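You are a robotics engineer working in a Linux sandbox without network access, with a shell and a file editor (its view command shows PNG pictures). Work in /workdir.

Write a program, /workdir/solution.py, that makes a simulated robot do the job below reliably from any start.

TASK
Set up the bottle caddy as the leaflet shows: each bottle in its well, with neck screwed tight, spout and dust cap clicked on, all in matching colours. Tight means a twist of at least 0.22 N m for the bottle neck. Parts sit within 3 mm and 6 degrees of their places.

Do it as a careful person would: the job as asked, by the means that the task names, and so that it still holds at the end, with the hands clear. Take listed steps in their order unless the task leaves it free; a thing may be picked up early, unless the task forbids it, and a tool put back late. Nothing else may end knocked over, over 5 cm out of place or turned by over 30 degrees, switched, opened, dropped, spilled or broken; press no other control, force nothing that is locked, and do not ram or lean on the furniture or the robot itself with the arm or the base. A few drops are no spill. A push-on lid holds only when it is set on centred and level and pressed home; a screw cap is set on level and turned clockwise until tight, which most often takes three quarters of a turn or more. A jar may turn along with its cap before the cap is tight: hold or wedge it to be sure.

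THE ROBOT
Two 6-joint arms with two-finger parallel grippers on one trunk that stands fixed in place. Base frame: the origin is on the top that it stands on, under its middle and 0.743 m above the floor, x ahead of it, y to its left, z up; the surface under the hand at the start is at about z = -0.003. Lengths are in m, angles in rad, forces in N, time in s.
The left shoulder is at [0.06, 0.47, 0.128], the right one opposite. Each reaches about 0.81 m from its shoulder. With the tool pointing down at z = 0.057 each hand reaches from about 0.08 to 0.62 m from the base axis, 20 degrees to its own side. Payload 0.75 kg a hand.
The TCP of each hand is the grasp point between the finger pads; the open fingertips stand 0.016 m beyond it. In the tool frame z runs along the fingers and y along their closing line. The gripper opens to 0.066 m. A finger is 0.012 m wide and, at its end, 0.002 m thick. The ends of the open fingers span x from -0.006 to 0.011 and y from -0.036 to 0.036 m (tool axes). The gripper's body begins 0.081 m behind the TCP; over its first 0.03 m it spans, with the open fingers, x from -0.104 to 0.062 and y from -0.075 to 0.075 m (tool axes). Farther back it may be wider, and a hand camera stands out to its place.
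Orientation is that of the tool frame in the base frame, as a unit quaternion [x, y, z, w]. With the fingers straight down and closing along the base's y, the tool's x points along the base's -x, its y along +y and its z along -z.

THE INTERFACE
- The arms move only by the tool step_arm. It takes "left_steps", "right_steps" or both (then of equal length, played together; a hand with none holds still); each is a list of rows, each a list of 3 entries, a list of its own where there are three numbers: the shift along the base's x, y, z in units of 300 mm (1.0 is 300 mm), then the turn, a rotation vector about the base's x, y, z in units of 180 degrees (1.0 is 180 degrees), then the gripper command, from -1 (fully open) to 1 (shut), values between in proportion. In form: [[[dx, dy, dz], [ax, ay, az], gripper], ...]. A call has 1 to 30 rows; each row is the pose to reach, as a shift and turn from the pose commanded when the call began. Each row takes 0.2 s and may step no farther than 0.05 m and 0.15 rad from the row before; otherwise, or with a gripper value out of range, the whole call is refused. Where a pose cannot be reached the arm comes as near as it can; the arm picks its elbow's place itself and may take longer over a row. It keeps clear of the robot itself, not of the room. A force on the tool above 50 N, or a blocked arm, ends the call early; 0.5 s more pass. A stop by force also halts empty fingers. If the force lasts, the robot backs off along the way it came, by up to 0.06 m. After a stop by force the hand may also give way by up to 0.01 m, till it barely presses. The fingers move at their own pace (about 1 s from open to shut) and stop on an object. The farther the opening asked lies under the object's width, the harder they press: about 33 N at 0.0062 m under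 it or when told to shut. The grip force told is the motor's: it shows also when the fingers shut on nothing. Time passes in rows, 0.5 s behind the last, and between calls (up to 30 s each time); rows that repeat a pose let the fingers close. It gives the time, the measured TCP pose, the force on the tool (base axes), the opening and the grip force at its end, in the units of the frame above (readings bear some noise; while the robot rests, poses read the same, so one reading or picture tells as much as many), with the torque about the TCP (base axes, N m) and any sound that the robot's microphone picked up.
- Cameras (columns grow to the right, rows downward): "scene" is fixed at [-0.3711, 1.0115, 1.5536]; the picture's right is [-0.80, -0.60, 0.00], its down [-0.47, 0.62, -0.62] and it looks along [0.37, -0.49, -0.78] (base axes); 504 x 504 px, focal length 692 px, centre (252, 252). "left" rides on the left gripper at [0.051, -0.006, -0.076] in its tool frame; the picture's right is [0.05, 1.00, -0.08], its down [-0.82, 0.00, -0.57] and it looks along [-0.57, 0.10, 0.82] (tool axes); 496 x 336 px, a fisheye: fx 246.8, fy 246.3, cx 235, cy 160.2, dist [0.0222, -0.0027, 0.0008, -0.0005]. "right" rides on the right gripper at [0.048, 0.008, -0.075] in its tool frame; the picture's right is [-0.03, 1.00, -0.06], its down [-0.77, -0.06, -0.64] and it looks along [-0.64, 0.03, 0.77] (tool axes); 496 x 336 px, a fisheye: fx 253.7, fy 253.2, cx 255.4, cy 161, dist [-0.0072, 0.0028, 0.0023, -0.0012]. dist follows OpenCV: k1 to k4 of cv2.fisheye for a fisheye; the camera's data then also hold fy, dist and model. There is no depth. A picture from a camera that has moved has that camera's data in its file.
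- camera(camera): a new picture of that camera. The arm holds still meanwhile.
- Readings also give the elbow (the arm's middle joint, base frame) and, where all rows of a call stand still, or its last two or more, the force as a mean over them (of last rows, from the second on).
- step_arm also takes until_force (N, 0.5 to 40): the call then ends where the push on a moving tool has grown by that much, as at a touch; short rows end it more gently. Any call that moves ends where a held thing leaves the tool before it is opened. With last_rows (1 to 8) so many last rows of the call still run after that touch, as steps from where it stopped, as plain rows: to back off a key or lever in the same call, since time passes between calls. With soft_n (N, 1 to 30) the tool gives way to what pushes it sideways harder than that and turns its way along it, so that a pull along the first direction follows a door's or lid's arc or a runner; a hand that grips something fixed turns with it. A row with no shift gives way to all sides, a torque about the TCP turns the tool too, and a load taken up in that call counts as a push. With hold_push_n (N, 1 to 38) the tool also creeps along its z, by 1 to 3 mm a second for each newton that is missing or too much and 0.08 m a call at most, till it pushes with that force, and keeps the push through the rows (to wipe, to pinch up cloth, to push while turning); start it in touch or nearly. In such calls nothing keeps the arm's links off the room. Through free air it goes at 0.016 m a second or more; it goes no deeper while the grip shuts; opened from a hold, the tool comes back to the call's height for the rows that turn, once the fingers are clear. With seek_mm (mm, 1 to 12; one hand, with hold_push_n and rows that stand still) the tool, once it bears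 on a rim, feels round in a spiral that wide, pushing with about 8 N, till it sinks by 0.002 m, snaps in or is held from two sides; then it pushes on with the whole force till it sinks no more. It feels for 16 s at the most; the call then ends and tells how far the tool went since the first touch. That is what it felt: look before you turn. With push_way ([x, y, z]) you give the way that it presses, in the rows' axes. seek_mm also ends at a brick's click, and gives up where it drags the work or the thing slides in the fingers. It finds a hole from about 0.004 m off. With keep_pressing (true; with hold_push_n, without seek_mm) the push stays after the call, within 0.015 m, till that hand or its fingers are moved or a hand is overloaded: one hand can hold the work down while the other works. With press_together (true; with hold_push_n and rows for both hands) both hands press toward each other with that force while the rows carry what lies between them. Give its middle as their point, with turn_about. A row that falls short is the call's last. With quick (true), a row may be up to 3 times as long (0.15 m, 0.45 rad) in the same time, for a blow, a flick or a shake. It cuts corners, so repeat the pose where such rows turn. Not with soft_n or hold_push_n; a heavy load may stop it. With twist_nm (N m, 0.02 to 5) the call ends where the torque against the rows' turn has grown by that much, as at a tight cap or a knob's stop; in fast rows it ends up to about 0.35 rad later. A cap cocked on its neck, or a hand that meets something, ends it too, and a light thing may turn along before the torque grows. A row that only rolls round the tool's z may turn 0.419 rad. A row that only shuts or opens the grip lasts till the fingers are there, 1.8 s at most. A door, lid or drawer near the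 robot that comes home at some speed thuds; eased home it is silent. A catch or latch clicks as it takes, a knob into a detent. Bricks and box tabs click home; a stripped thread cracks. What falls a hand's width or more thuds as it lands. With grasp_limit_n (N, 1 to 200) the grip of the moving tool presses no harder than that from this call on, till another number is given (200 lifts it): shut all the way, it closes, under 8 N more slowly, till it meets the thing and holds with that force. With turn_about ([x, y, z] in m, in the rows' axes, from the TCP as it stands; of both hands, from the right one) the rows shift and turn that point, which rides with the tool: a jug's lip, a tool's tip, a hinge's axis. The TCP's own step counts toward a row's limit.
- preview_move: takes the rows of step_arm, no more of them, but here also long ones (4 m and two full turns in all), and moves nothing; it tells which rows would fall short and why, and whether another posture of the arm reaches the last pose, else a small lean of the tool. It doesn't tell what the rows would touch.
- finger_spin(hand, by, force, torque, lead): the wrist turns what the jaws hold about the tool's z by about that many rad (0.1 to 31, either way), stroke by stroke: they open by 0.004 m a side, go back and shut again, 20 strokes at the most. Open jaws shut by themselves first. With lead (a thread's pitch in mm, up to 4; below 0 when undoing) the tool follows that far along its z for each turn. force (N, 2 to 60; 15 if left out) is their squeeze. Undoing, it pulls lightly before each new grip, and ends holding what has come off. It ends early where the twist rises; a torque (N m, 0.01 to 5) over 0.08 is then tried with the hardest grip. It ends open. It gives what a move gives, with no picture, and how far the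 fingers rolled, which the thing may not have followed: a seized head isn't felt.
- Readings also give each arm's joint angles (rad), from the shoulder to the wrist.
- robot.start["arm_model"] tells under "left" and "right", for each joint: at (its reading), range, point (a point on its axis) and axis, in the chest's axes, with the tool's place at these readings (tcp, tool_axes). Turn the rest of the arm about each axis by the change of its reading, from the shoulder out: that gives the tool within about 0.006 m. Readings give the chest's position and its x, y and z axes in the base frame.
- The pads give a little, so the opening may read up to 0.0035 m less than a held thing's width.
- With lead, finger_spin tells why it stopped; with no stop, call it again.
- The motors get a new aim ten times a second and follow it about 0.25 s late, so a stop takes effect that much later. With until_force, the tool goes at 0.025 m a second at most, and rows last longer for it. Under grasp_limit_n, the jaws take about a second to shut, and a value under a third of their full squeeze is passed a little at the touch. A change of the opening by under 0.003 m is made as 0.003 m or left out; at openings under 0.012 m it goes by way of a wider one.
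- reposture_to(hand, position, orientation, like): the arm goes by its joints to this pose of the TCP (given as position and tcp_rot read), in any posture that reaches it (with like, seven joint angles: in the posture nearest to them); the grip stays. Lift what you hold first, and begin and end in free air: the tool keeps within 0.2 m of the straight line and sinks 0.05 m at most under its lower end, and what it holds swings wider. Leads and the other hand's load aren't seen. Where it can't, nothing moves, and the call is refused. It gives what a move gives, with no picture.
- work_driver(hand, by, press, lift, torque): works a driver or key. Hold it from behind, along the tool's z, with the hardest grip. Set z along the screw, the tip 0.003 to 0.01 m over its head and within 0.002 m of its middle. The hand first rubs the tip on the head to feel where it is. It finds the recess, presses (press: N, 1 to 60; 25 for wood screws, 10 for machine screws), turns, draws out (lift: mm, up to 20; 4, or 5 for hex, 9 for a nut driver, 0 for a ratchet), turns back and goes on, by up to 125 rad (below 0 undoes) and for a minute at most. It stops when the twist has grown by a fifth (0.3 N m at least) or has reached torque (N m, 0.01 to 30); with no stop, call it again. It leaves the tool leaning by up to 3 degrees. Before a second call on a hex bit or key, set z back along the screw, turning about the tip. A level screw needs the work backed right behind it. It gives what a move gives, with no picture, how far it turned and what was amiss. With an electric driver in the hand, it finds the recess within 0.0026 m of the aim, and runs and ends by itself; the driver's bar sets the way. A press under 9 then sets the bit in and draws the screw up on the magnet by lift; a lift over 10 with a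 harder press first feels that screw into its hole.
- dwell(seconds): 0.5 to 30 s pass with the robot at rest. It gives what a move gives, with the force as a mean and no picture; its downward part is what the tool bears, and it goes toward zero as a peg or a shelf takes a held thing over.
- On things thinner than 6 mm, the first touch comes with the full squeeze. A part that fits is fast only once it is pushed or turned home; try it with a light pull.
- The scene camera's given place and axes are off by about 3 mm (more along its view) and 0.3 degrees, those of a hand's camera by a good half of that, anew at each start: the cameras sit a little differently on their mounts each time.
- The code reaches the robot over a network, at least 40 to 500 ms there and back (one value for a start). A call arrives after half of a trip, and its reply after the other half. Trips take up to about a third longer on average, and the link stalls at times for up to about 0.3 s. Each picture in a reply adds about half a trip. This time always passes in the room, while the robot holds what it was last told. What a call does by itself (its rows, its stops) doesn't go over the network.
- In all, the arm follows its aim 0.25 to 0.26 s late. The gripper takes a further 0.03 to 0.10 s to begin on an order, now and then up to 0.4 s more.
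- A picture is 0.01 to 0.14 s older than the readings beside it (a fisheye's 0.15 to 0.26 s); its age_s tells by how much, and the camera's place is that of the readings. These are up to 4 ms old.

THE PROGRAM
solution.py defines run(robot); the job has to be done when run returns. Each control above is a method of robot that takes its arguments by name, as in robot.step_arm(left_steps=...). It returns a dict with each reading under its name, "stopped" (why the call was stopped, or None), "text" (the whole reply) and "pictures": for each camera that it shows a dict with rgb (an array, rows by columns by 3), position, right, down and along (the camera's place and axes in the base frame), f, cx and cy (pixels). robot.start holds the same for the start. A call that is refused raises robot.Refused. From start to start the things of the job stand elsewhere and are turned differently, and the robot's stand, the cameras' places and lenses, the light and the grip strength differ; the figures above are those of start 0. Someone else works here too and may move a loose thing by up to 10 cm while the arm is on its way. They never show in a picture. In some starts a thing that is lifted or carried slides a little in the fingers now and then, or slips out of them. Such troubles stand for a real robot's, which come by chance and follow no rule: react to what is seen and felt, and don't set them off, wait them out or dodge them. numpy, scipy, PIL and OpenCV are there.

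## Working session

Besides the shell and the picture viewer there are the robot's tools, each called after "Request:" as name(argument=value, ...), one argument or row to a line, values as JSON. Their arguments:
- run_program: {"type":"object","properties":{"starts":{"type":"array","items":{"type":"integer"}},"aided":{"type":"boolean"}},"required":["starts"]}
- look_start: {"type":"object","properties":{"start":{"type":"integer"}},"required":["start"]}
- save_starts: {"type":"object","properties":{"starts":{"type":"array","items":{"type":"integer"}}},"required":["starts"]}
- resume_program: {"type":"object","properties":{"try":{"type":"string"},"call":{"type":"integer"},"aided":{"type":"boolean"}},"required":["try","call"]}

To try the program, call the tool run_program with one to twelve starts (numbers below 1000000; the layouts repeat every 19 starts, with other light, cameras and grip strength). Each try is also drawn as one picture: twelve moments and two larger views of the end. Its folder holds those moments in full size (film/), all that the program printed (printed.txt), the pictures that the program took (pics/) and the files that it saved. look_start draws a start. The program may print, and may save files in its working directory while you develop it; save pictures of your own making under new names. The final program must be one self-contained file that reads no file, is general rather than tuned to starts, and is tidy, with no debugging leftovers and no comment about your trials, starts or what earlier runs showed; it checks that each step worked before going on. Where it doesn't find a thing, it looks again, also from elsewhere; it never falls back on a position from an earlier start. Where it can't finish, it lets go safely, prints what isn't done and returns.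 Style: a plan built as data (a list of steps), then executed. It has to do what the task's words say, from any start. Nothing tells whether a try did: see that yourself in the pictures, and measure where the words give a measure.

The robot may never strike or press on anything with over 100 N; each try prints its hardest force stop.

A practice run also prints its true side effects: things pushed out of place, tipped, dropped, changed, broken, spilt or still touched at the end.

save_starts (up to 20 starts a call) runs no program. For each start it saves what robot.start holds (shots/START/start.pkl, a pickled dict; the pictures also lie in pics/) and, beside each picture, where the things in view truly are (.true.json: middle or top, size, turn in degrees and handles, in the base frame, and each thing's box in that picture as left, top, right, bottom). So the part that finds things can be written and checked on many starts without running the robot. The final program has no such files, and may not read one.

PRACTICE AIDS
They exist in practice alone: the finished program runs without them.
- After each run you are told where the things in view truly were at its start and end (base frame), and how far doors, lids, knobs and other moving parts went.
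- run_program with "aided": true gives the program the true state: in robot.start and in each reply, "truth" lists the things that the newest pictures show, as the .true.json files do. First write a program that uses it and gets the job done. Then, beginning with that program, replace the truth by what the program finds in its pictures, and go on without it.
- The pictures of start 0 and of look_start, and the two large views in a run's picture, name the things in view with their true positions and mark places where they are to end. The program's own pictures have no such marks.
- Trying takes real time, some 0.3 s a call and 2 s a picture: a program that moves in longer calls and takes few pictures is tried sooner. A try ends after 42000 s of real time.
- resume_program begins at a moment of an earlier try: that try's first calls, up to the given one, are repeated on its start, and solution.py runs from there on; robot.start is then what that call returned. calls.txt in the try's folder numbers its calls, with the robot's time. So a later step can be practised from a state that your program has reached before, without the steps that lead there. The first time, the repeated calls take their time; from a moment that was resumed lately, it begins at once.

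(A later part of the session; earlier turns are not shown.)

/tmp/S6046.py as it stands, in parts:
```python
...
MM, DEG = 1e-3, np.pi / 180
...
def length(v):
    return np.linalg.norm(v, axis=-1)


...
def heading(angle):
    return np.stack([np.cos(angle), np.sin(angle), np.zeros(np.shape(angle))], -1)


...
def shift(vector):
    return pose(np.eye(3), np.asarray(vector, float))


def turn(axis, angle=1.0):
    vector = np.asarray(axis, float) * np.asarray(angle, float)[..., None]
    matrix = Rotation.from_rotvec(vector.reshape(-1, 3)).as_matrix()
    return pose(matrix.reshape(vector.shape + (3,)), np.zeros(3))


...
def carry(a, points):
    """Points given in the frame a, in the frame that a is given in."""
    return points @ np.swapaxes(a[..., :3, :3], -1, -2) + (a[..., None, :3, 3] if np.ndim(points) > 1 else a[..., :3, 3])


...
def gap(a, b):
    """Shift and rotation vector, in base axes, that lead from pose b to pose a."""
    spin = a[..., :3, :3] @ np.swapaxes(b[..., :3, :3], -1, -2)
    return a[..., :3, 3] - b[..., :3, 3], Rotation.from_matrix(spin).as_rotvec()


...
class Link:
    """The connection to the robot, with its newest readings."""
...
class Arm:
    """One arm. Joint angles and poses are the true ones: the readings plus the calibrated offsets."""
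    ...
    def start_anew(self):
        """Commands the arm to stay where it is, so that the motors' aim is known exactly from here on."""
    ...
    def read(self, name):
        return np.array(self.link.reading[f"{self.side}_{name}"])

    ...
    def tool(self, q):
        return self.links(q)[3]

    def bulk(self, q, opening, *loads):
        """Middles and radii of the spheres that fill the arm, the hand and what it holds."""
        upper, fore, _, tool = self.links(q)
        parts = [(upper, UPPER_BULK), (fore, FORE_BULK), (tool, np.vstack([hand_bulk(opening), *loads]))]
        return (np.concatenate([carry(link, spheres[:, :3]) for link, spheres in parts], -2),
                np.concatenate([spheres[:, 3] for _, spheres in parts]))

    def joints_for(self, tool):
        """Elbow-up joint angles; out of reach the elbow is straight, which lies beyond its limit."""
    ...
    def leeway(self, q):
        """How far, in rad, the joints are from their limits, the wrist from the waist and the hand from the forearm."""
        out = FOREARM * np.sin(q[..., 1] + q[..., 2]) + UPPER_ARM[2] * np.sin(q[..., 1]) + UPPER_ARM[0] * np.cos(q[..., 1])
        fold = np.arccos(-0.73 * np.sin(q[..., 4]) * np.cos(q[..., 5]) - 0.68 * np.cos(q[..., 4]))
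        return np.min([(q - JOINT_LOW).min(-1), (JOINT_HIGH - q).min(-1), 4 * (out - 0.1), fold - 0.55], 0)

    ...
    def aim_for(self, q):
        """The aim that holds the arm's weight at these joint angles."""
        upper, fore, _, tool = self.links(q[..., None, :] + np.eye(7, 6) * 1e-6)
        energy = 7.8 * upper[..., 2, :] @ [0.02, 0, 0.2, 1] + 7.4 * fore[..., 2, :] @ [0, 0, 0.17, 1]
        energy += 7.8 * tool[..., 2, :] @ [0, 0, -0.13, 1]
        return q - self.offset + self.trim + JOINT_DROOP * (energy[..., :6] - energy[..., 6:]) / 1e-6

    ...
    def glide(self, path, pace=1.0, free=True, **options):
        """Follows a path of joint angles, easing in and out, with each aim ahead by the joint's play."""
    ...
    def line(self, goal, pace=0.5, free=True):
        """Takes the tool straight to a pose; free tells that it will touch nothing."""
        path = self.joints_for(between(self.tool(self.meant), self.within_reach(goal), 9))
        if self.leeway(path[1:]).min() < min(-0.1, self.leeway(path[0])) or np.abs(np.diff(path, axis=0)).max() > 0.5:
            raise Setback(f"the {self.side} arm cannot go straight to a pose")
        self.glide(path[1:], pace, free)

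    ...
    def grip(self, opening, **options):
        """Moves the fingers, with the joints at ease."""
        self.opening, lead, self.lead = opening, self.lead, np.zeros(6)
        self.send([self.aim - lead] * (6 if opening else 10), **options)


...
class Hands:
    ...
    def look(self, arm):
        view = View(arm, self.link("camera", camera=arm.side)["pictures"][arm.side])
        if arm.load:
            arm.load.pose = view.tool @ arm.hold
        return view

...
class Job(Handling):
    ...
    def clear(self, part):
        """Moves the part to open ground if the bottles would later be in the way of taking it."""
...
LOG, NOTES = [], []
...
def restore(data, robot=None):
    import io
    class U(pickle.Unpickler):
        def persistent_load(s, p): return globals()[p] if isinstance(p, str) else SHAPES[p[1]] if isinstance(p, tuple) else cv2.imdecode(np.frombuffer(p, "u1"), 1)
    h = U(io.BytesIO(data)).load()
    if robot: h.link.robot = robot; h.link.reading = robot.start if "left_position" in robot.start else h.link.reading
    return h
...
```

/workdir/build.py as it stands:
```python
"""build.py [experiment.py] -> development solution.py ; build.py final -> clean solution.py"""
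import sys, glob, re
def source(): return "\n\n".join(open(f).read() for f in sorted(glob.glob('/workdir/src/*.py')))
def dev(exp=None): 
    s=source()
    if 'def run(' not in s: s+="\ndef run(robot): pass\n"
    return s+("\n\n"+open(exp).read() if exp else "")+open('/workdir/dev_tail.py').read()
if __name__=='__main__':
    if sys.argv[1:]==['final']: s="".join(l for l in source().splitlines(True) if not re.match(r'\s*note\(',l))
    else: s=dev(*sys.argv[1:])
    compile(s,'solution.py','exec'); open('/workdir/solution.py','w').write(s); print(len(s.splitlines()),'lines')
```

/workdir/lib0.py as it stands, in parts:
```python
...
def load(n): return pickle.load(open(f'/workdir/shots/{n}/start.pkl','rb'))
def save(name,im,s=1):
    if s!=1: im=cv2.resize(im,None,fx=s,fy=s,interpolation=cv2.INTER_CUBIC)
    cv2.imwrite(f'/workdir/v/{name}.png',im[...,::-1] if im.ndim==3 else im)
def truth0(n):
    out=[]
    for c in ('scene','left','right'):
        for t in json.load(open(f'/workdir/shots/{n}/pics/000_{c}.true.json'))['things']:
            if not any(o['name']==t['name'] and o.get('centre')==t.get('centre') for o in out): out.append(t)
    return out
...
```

```bash
cd /workdir && ls shots | tr '\n' ' '; cat lib0.py | head -30; cat > /tmp/q.py <<'E'
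from dv import *
for n in sorted(int(x) for x in os.listdir('shots')):
    T=truth0(n); T=T.values() if isinstance(T,dict) else T
    out=[]
    for t in T:
        if any(k in t['name'] for k in('cap','spout','neck','bottle','jigger')) and 'rack' not in t['name'] and 'caddy' not in t['name']:
            c=np.array(t.get('centre',t.get('top'))); d=length(np.abs(c[:2])*[np.sign(c[0]),1]-[.06,.47])
            if d<.175: out.append((t['name'],round(d*1e3),c[:2].round(2).tolist()))
    if out: print(n,out)
E
./py /tmp/q.py
```

```text
0 1 10 11 12 13 14 15 16 17 18 2 3 4 5 6 7 8 9 import pickle,json,numpy as np,cv2
def load(n): return pickle.load(open(f'/workdir/shots/{n}/start.pkl','rb'))
def save(name,im,s=1):
    if s!=1: im=cv2.resize(im,None,fx=s,fy=s,interpolation=cv2.INTER_CUBIC)
    cv2.imwrite(f'/workdir/v/{name}.png',im[...,::-1] if im.ndim==3 else im)
def truth0(n):
    out=[]
    for c in ('scene','left','right'):
        for t in json.load(open(f'/workdir/shots/{n}/pics/000_{c}.true.json'))['things']:
            if not any(o['name']==t['name'] and o.get('centre')==t.get('centre') for o in out): out.append(t)
    return out
def rd(p): return cv2.imread(p)[...,::-1].copy()
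def grid(ims,n):
    h=max(i.shape[0] for i in ims);w=max(i.shape[1] for i in ims)
    ims=[np.pad(i,((0,h-i.shape[0]),(0,w-i.shape[1]),(0,0))) for i in ims]
    while len(ims)%n: ims.append(np.zeros_like(ims[0]))
    return np.vstack([np.hstack(ims[i:i+n]) for i in range(0,len(ims),n)])
np.set_printoptions(precision=4,suppress=True,linewidth=200)
def proj(pc,X):
    C=np.array([pc['right'],pc['down'],pc['along']]); c=(np.asarray(X,float)-pc['position'])@C.T
    if pc.get('model')=='fisheye':
        r=np.hypot(c[...,0],c[...,1])+1e-12; t=np.arctan2(r,c[...,2]); k=pc['dist']; d=t*(1+k[0]*t**2+k[1]*t**4+k[2]*t**6+k[3]*t**8)/r
    else: d=1/c[...,2]
    return np.stack([pc['f']*c[...,0]*d+pc['cx'],pc.get('fy',pc['f'])*c[...,1]*d+pc['cy']],-1)
def rays(pc,uv):
    x=(uv[...,0]-pc['cx'])/pc['f']; y=(uv[...,1]-pc['cy'])/pc.get('fy',pc['f']); d=np.hypot(x,y)+1e-12
    if pc.get('model')=='fisheye':
        k=pc['dist']; t=d.copy()
        for _ in range(8): t=d/(1+k[0]*t**2+k[1]*t**4+k[2]*t**6+k[3]*t**8)
    else: t=np.arctan(d)
1 [('bottle neck', 131, [0.19, -0.43])]
3 [('pour spout', 170, [0.22, -0.52])]
4 [('pour spout', 168, [0.23, -0.47])]
5 [('lime bottle', 151, [0.12, 0.33]), ('bottle neck', 154, [0.21, -0.45])]
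6 [('bottle neck', 134, [0.12, -0.35])]
8 [('pour spout', 145, [0.19, -0.4])]
9 [('bottle neck', 148, [0.05, -0.32]), ('bottle neck', 157, [0.2, -0.54])]
10 [('lime bottle', 143, [0.14, 0.35])]
11 [('copper jigger', 150, [0.06, -0.32])]
12 [('pour spout', 172, [0.15, -0.32])]
13 [('lime bottle', 163, [0.22, -0.44])]
15 [('dust cap', 168, [0.16, 0.33])]
```

```bash
cd /workdir && cat > exp/e10.py <<'E'
def experiment(robot):
    link = Link(robot); arm = Arm(link, "right"); arm.start_anew(); rng = np.random.default_rng(1); D = []
    c = arm.shoulder * [1, 1, 0]
    arm.glide([arm.joints_for(shift(c + [0.27, 0.05, 0.2]) @ turn(Y, np.pi))])
    for opening in (0.066, 0.03):
        arm.grip(opening); n = 0
        while n < 700:
            a = rng.uniform(-.7, 1.7)
            T = shift(c + heading(a) * rng.uniform(0.11, 0.2) + Z * rng.choice([0.016, 0.022, 0.05, 0.08, 0.13])) @ turn(Z, rng.uniform(-4, 4)) @ turn(Y, np.pi + rng.uniform(-1, 1)) @ turn(X, rng.normal(0, .1))
            q = arm.joints_for(T)
            if arm.leeway(q) < 0.0 or abs(q[5]) > 2.85: continue
            P, R = arm.bulk(q, opening); g = (length((P - c)[:, :2]) - R - np.where(P[:, 2] < .03, .106, .086))[P[:, 2] < .18].min()
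            if not -0.005 < g < 0.05: continue
            m, s = gap(np.array([*arm.tool(np.linspace(arm.aim, q - [0, 0.1, 0.5, 0, 0, 0], 4)[1:]), T]), arm.tool(arm.aim))
            r = robot.preview_move(right_steps=[[(a / .3).tolist(), (b / np.pi).tolist(), 1 - 2 * opening / .066] for a, b in zip(m, s)]); n += 1
            D.append((opening, T, q, g, r["text"]))
    pickle.dump((c, D), open("probe.pkl", "wb")); LOG.clear(); NOTES.clear()
E
python3 build.py exp/e10.py
```

```text
1817 lines
```

Request:
run_program(
  starts=[4],
  aided=true,
)

```text
start 4: the program ran to its end; ended at 177 s after 1404 calls; force stops 0; side effects: none; picture: runs/026_start4/film.png
truly, at the start (base frame, m): lime bottle middle [0.549, 0.468, 0.054], turned 155.0 degrees; orange bottle middle [0.447, 0.275, 0.054], turned 54.0 degrees; hibiscus bottle middle [0.589, 0.264, 0.054], turned -151.0 degrees; agave bottle middle [0.419, -0.002, 0.054], turned -9.0 degrees; copper jigger middle [0.182, -0.057, 0.043], turned 99.0 degrees; bottle neck middle [0.527, -0.433, 0.022], turned -64.0 degrees; pour spout middle [0.228, -0.474, 0.009], turned 11.0 degrees; dust cap middle [0.17, 0.253, 0.005], turned 85.0 degrees; bottle neck middle [0.275, -0.58, 0.022], turned -72.0 degrees; pour spout middle [0.31, -0.477, 0.01], turned -15.0 degrees; dust cap middle [0.303, 0.212, 0.005], turned 75.0 degrees; bottle neck middle [0.558, -0.301, 0.022], turned -5.0 degrees; pour spout middle [0.323, -0.296, 0.01], turned 157.0 degrees; dust cap middle [0.538, 0.324, 0.005], turned 110.0 degrees; bottle neck middle [0.078, -0.284, 0.022], turned 168.0 degrees; pour spout middle [0.082, -0.218, 0.01], turned 177.0 degrees
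truly, at the end (base frame, m): lime bottle middle [0.549, 0.468, 0.054], turned 155.0 degrees; orange bottle middle [0.447, 0.275, 0.054], turned 54.0 degrees; hibiscus bottle middle [0.589, 0.264, 0.054], turned -151.0 degrees; agave bottle middle [0.419, -0.002, 0.054], turned -9.0 degrees; copper jigger middle [0.182, -0.057, 0.043], turned 99.0 degrees; bottle neck middle [0.527, -0.433, 0.022], turned -64.0 degrees; pour spout middle [0.228, -0.474, 0.009], turned 11.0 degrees; dust cap middle [0.17, 0.253, 0.005], turned 85.0 degrees; bottle neck middle [0.275, -0.58, 0.022], turned -72.0 degrees; pour spout middle [0.31, -0.477, 0.01], turned -15.0 degrees; dust cap middle [0.303, 0.212, 0.005], turned 75.0 degrees; bottle neck middle [0.558, -0.301, 0.022], turned -5.0 degrees; pour spout middle [0.323, -0.296, 0.01], turned 157.0 degrees; dust cap middle [0.538, 0.324, 0.005], turned 110.0 degrees; bottle neck middle [0.078, -0.284, 0.022], turned 168.0 degrees; pour spout middle [0.082, -0.218, 0.01], turned 177.0 degrees
```

```bash
cd /workdir && cat > /tmp/q.py <<'E'
from dv import *
import re,collections
c,D=pickle.load(open('runs/026_start4/probe.pkl','rb'))
print(collections.Counter(re.sub(r'[-\d.]+','',d[4])[:75] for d in D).most_common(4))
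link=Link(types.SimpleNamespace(start=load(4))); arm=Arm(link,'right')
D=[d for d in D if 'every' in d[4] or ("row 4: the arm would meet" in d[4] and 'row 3' not in d[4])]
bad=np.array(['body' in d[4] for d in D]); T=np.array([d[1] for d in D]); op=np.array([d[0] for d in D]); g=np.array([d[3] for d in D])
print(len(D),bad.mean())
for o in(.066,.03):
  for z in (.016,.022,.05,.08,.13):
    m=(op==o)&(abs(T[:,2,3]-z)<1e-4); print(o,z,[f"{lo}:{bad[m&(g>lo*MM)&(g<(lo+5)*MM)].sum()}/{(m&(g>lo*MM)&(g<(lo+5)*MM)).sum()}" for lo in range(-5,50,5)])
pickle.dump((c,T,op,bad,np.array([d[2] for d in D])),open('/tmp/pr.pkl','wb'))
# plot of spheres of OK poses in (r,z): inner boundary
im=np.full((660,900,3),255,'u1')
for k,(a0,a1) in enumerate(((-1,-.3),(-.3,.3),(.3,1.1),(1.1,2.2))):
  for d,b in zip(D,bad):
    if b: continue
    P,R=arm.bulk(d[2],d[0]); P=P-c; an=np.arctan2(P[:,1],P[:,0])
    for p,r in zip(P[(an>a0)&(an<a1)],R[(an>a0)&(an<a1)]):
        x=(length(p[:2])-r)/MM
        if x<140 and p[2]<.22: cv2.circle(im,(int(k*225+(x-70)*3),int(660-p[2]*3000)),1,(0,0,0),-1)
  for x in range(70,141,10): cv2.line(im,(k*225+(x-70)*3,0),(k*225+(x-70)*3,660),(255,0,0) if x==100 else (200,200,200))
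for z in range(0,220,20): cv2.line(im,(0,660-3*z),(900,660-3*z),(255,0,0) if z==100 else (200,200,200))
save('a',im)
E
./py /tmp/q.py
```

```text
[('every row is in reach', 954), ("right hand would fall short: row  (row : the arm would meet the robot's bod", 279), ('right hand would fall short: row ,  (row : joint  at its end ( is at the sh', 157), ('right hand would fall short: row  (row : joint  at its end ( is at the shou', 10)]
1233 0.22627737226277372
0.066 0.016 ['-5:16/18', '0:15/19', '5:8/17', '10:9/19', '15:4/9', '20:0/7', '25:0/7', '30:0/8', '35:0/5', '40:0/4', '45:0/6']
0.066 0.022 ['-5:18/21', '0:11/15', '5:12/14', '10:2/9', '15:0/10', '20:1/12', '25:0/8', '30:0/12', '35:0/4', '40:0/4', '45:0/3']
0.066 0.05 ['-5:12/19', '0:10/18', '5:8/14', '10:7/17', '15:6/18', '20:3/8', '25:3/11', '30:0/12', '35:0/6', '40:0/5', '45:0/4']
0.066 0.08 ['-5:3/11', '0:3/12', '5:2/11', '10:2/8', '15:2/12', '20:2/10', '25:1/7', '30:0/11', '35:0/6', '40:0/12', '45:0/5']
0.066 0.13 ['-5:0/14', '0:0/15', '5:0/17', '10:0/15', '15:0/13', '20:0/18', '25:0/18', '30:0/14', '35:0/8', '40:0/11', '45:0/11']
0.03 0.016 ['-5:9/10', '0:11/14', '5:11/16', '10:9/18', '15:3/12', '20:1/6', '25:1/7', '30:0/6', '35:0/4', '40:0/6', '45:0/11']
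0.03 0.022 ['-5:15/15', '0:12/14', '5:6/14', '10:3/11', '15:2/13', '20:2/11', '25:0/4', '30:0/8', '35:0/6', '40:0/6', '45:0/6']
0.03 0.05 ['-5:5/15', '0:0/8', '5:4/12', '10:4/17', '15:1/20', '20:0/12', '25:0/5', '30:0/12', '35:0/7', '40:0/8', '45:0/6']
0.03 0.08 ['-5:2/16', '0:3/7', '5:3/13', '10:6/21', '15:2/12', '20:4/18', '25:0/13', '30:0/12', '35:0/9', '40:0/14', '45:0/8']
0.03 0.13 ['-5:0/9', '0:0/17', '5:0/16', '10:0/8', '15:0/14', '20:0/11', '25:0/13', '30:0/10', '35:0/11', '40:0/12', '45:0/7']
```

View /workdir/v/a.png

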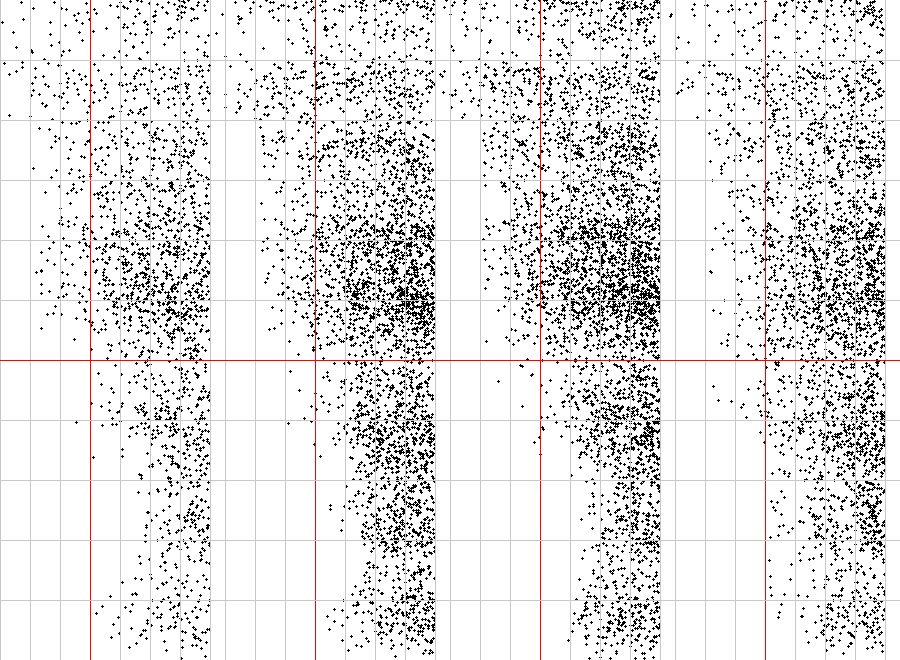

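```bash
cd /workdir && cat > /tmp/q.py <<'E'
from dv import *
from scipy.optimize import minimize
c,T,op,bad,Q=pickle.load(open('/tmp/pr.pkl','rb'))
link=Link(types.SimpleNamespace(start=load(4))); arm=Arm(link,'right')
for mode in('own','full'):
    B=[arm.bulk(q,o if mode=='own' else .066) for q,o in zip(Q,op)]; P=(np.array([b[0] for b in B])-c)/MM; R=B[0][1]/MM*1.15
    def G(x):
        a,b,r,h,sl=x; out=np.abs(P[...,:2])-[a-r,b-r]; aside=length(out.clip(0))+out.max(-1).clip(None,0)-r+sl*P[...,2].clip(0,h)/100; over=P[...,2]-h
        return (np.hypot(aside.clip(0),over.clip(0))+np.maximum(aside,over).clip(None,0)-R).min(1)
    f=lambda x: np.logaddexp(0,np.where(bad,1,-1)*G(x)/2).sum()
    x=minimize(f,[105,105,40,80,5],method='Nelder-Mead').x; g=G(x); print(mode,x,f(x),((g<0)!=bad).sum(),np.sort(g[bad])[-8:].round(1),np.sort(g[~bad])[:8].round(1))
E
./py /tmp/q.py
```

```text
own [ 99.9803  92.9334  73.6533  66.8491 -12.1208] 240.011686351365 104 [ 6.1  6.3  9.   9.2  9.8 10.1 10.7 11.8] [-14.4 -13.2 -11.1 -10.4  -9.7  -9.5  -6.6  -6.5]
full [99.0328 89.9102 61.8373 66.9925 -2.8976] 326.8599450233353 121 [ 8.   9.7 10.8 11.6 12.5 13.4 16.  19. ] [-9.1 -8.2 -8.  -8.  -7.9 -7.8 -7.4 -7.4]
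```

```bash
cd /workdir && cat > /tmp/q.py <<'E'
from dv import *
from scipy.optimize import minimize
c,T,op,bad,Q=pickle.load(open('/tmp/pr.pkl','rb'))
T=T.copy(); T[:,:3,3]=(T[:,:3,3]-c)/MM
s=np.linspace(0,1,7)[:,None]
def G(x):
    a,b,r,h,sl=x[:5]
    tip=[[x[5],x[7],x[13]],[x[6],x[7],x[13]]]; top=[[x[8],x[10],x[11]],[x[9],x[10],x[11]]]; end=[[x[8],x[12],-90],[x[9],x[12],-90]]
    F=np.vstack([np.array(t)*(1-s)+s*np.array(u) for t,u in list(zip(tip,top))+list(zip(top,end))])
    F=F[None]+op[:,None,None]/MM/2*Y; F=np.concatenate([F,F*[1,-1,1]],1); P=carry(T,F)
    out=np.abs(P[...,:2])-[a-r,b-r]; aside=length(out.clip(0))+out.max(-1).clip(None,0)-r+sl*P[...,2].clip(0,h)/100; over=P[...,2]-h
    return (np.hypot(aside.clip(0),over.clip(0))+np.maximum(aside,over).clip(None,0)).min(1)-x[14]
f=lambda x: np.logaddexp(0,np.where(bad,1,-1)*G(x)/2).sum()
for x0 in ([100,100,70,75,0, -2,9,2,-24,27,50,-50,50,16,5],[100,100,100,75,0, -20,25,20,-24,27,50,-70,50,16,5]):
    x=minimize(f,x0,method='BFGS',options=dict(eps=.3,maxiter=150)).x; g=G(x); print(x.round(),f(x),((g<0)!=bad).sum(),np.sort(g[bad])[-8:].round(1),np.sort(g[~bad])[:8].round(1))
E
./py /tmp/q.py
```

```text
[103.  95.  76.  85. -28.   2.  10.  -2. -23.  27.  19. -50.  61.  15.  -7.] 175.69657740895053 68 [ 3.9  4.3  5.4  5.7  6.1  7.9 15.7 25.1] [-8.5 -5.5 -5.  -4.4 -3.7 -3.6 -3.5 -3.2]
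[109. 105.  81.  91. -27.  -4.   2. -11. -25.  29.  36. -91.  60.  14.  -8.] 179.9873941555117 68 [ 6.   6.5  8.1  8.2  8.2  8.7  9.8 13.3] [-11.3  -9.2  -6.   -5.5  -5.3  -4.9  -4.6  -4.5]
```

```bash
cd /workdir && cat > exp/e11.py <<'E'
def experiment(robot):
    h = restore(open('/workdir/runs/025_start1/state_438.pkl', 'rb').read(), robot); arm = h.arms[1]
    arm.meant = arm.joints; arm.aim = arm.aim_for(arm.meant); arm.lead *= 0; arm.opening = 0
    def show(label):
        h.look(arm); T = [t for t in h.link.reading["truth"] if length(np.array(t["centre"])[:2] - [.31, .043]) < 0.03]
        print(label, round(arm.width * 1e3, 1), [((np.array(t["centre"]) - arm.read("position")) * 1e3).round().tolist() + [t["tilt"]] for t in T if "neck" in t["name"]])
    def up(z): arm.line(shift(Z * z) @ arm.tool(arm.meant), free=False)
    show("held"); arm.grip(0.0577); show("open")
    arm.grip(0.066); show("wide")
    up(0.008); show("up"); up(-0.008); show("down")
    arm.grip(0.0, grasp_limit_n=4); show("light"); arm.grip(0.0577); show("open")
    up(-0.005); show("pushed"); up(0.005); show("back")
    arm.line(arm.tool(arm.meant) @ turn(Z, 0.3), free=False); show("rolled"); up(0.01); show("up")
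E
python3 build.py exp/e11.py
```

```text
1813 lines
```

Request:
resume_program(
  try="025_start1",
  call=433,
  aided=true,
)

```text
start 1: the program ran to its end; ended at 844 s after 21 calls; force stops 0; side effects: the hand isn't clear of pb orange neck; picture: runs/027_start1/film.png
truly, at the start (base frame, m): lime bottle middle [0.463, 0.365, 0.047], turned -28.0 degrees; orange bottle middle [0.27, 0.185, 0.047], turned -76.0 degrees; hibiscus bottle middle [0.46, 0.147, 0.047], turned -166.0 degrees; agave bottle middle [0.409, 0.063, 0.047], turned 81.0 degrees; copper jigger middle [0.177, 0.031, 0.037], turned -11.0 degrees; bottle neck middle [0.54, -0.392, 0.019], turned 142.0 degrees; pour spout middle [0.337, -0.531, 0.008], turned 174.0 degrees; dust cap middle [0.184, 0.293, 0.004], turned 9.0 degrees; bottle neck middle [0.186, -0.434, 0.019], turned 110.0 degrees; pour spout middle [0.431, -0.183, 0.008], turned 9.0 degrees; dust cap middle [0.534, 0.453, 0.004], turned 165.0 degrees; bottle neck middle [0.137, -0.089, 0.019], turned 19.0 degrees; pour spout middle [0.292, -0.483, 0.008], turned 24.0 degrees; dust cap middle [0.596, 0.358, 0.004], turned 75.0 degrees; bottle neck middle [0.187, -0.202, 0.019], turned -73.0 degrees; pour spout middle [0.379, -0.338, 0.021], turned 162.0 degrees
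truly, at the end (base frame, m): lime bottle middle [0.318, 0.117, 0.064], turned 83.0 degrees; orange bottle middle [0.311, 0.044, 0.064], turned -96.0 degrees; hibiscus bottle middle [0.304, -0.028, 0.064], turned 174.0 degrees; agave bottle middle [0.296, -0.1, 0.064], turned -6.0 degrees; copper jigger middle [0.177, 0.031, 0.037], turned -11.0 degrees; bottle neck middle [0.318, 0.117, 0.124], turned 42.0 degrees; dust cap middle [0.184, 0.293, 0.004], turned 9.0 degrees; bottle neck middle [0.311, 0.044, 0.129], turned 179.0 degrees; pour spout middle [0.431, -0.183, 0.008], turned 9.0 degrees; dust cap middle [0.534, 0.453, 0.004], turned 165.0 degrees; bottle neck middle [0.137, -0.089, 0.019], turned 19.0 degrees; pour spout middle [0.292, -0.483, 0.008], turned 24.0 degrees; dust cap middle [0.596, 0.358, 0.004], turned 75.0 degrees; bottle neck middle [0.187, -0.202, 0.019], turned -73.0 degrees; dust cap middle [0.346, 0.431, 0.004], turned 153.0 degrees; bottle caddy middle [0.303, -0.022, 0.018], turned -96.0 degrees
held 43.8 [[3.0, -8.0, 4.0, 0]]
open 57.6 [[11.0, -9.0, 6.0, 4]]
wide 65.6 [[6.0, -7.0, 5.0, 0]]
up 65.6 [[7.0, -6.0, -7.0, 0]]
down 65.6 [[7.0, -6.0, 1.0, 0]]
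light 44.5 [[4.0, -6.0, -1.0, 1]]
open 57.6 [[5.0, -6.0, -1.0, 0]]
pushed 57.6 [[4.0, -6.0, 4.0, 0]]
back 57.6 [[5.0, -6.0, -5.0, 0]]
rolled 57.6 [[4.0, -5.0, -5.0, 0]]
up 57.6 [[4.0, -5.0, -14.0, 0]]
```

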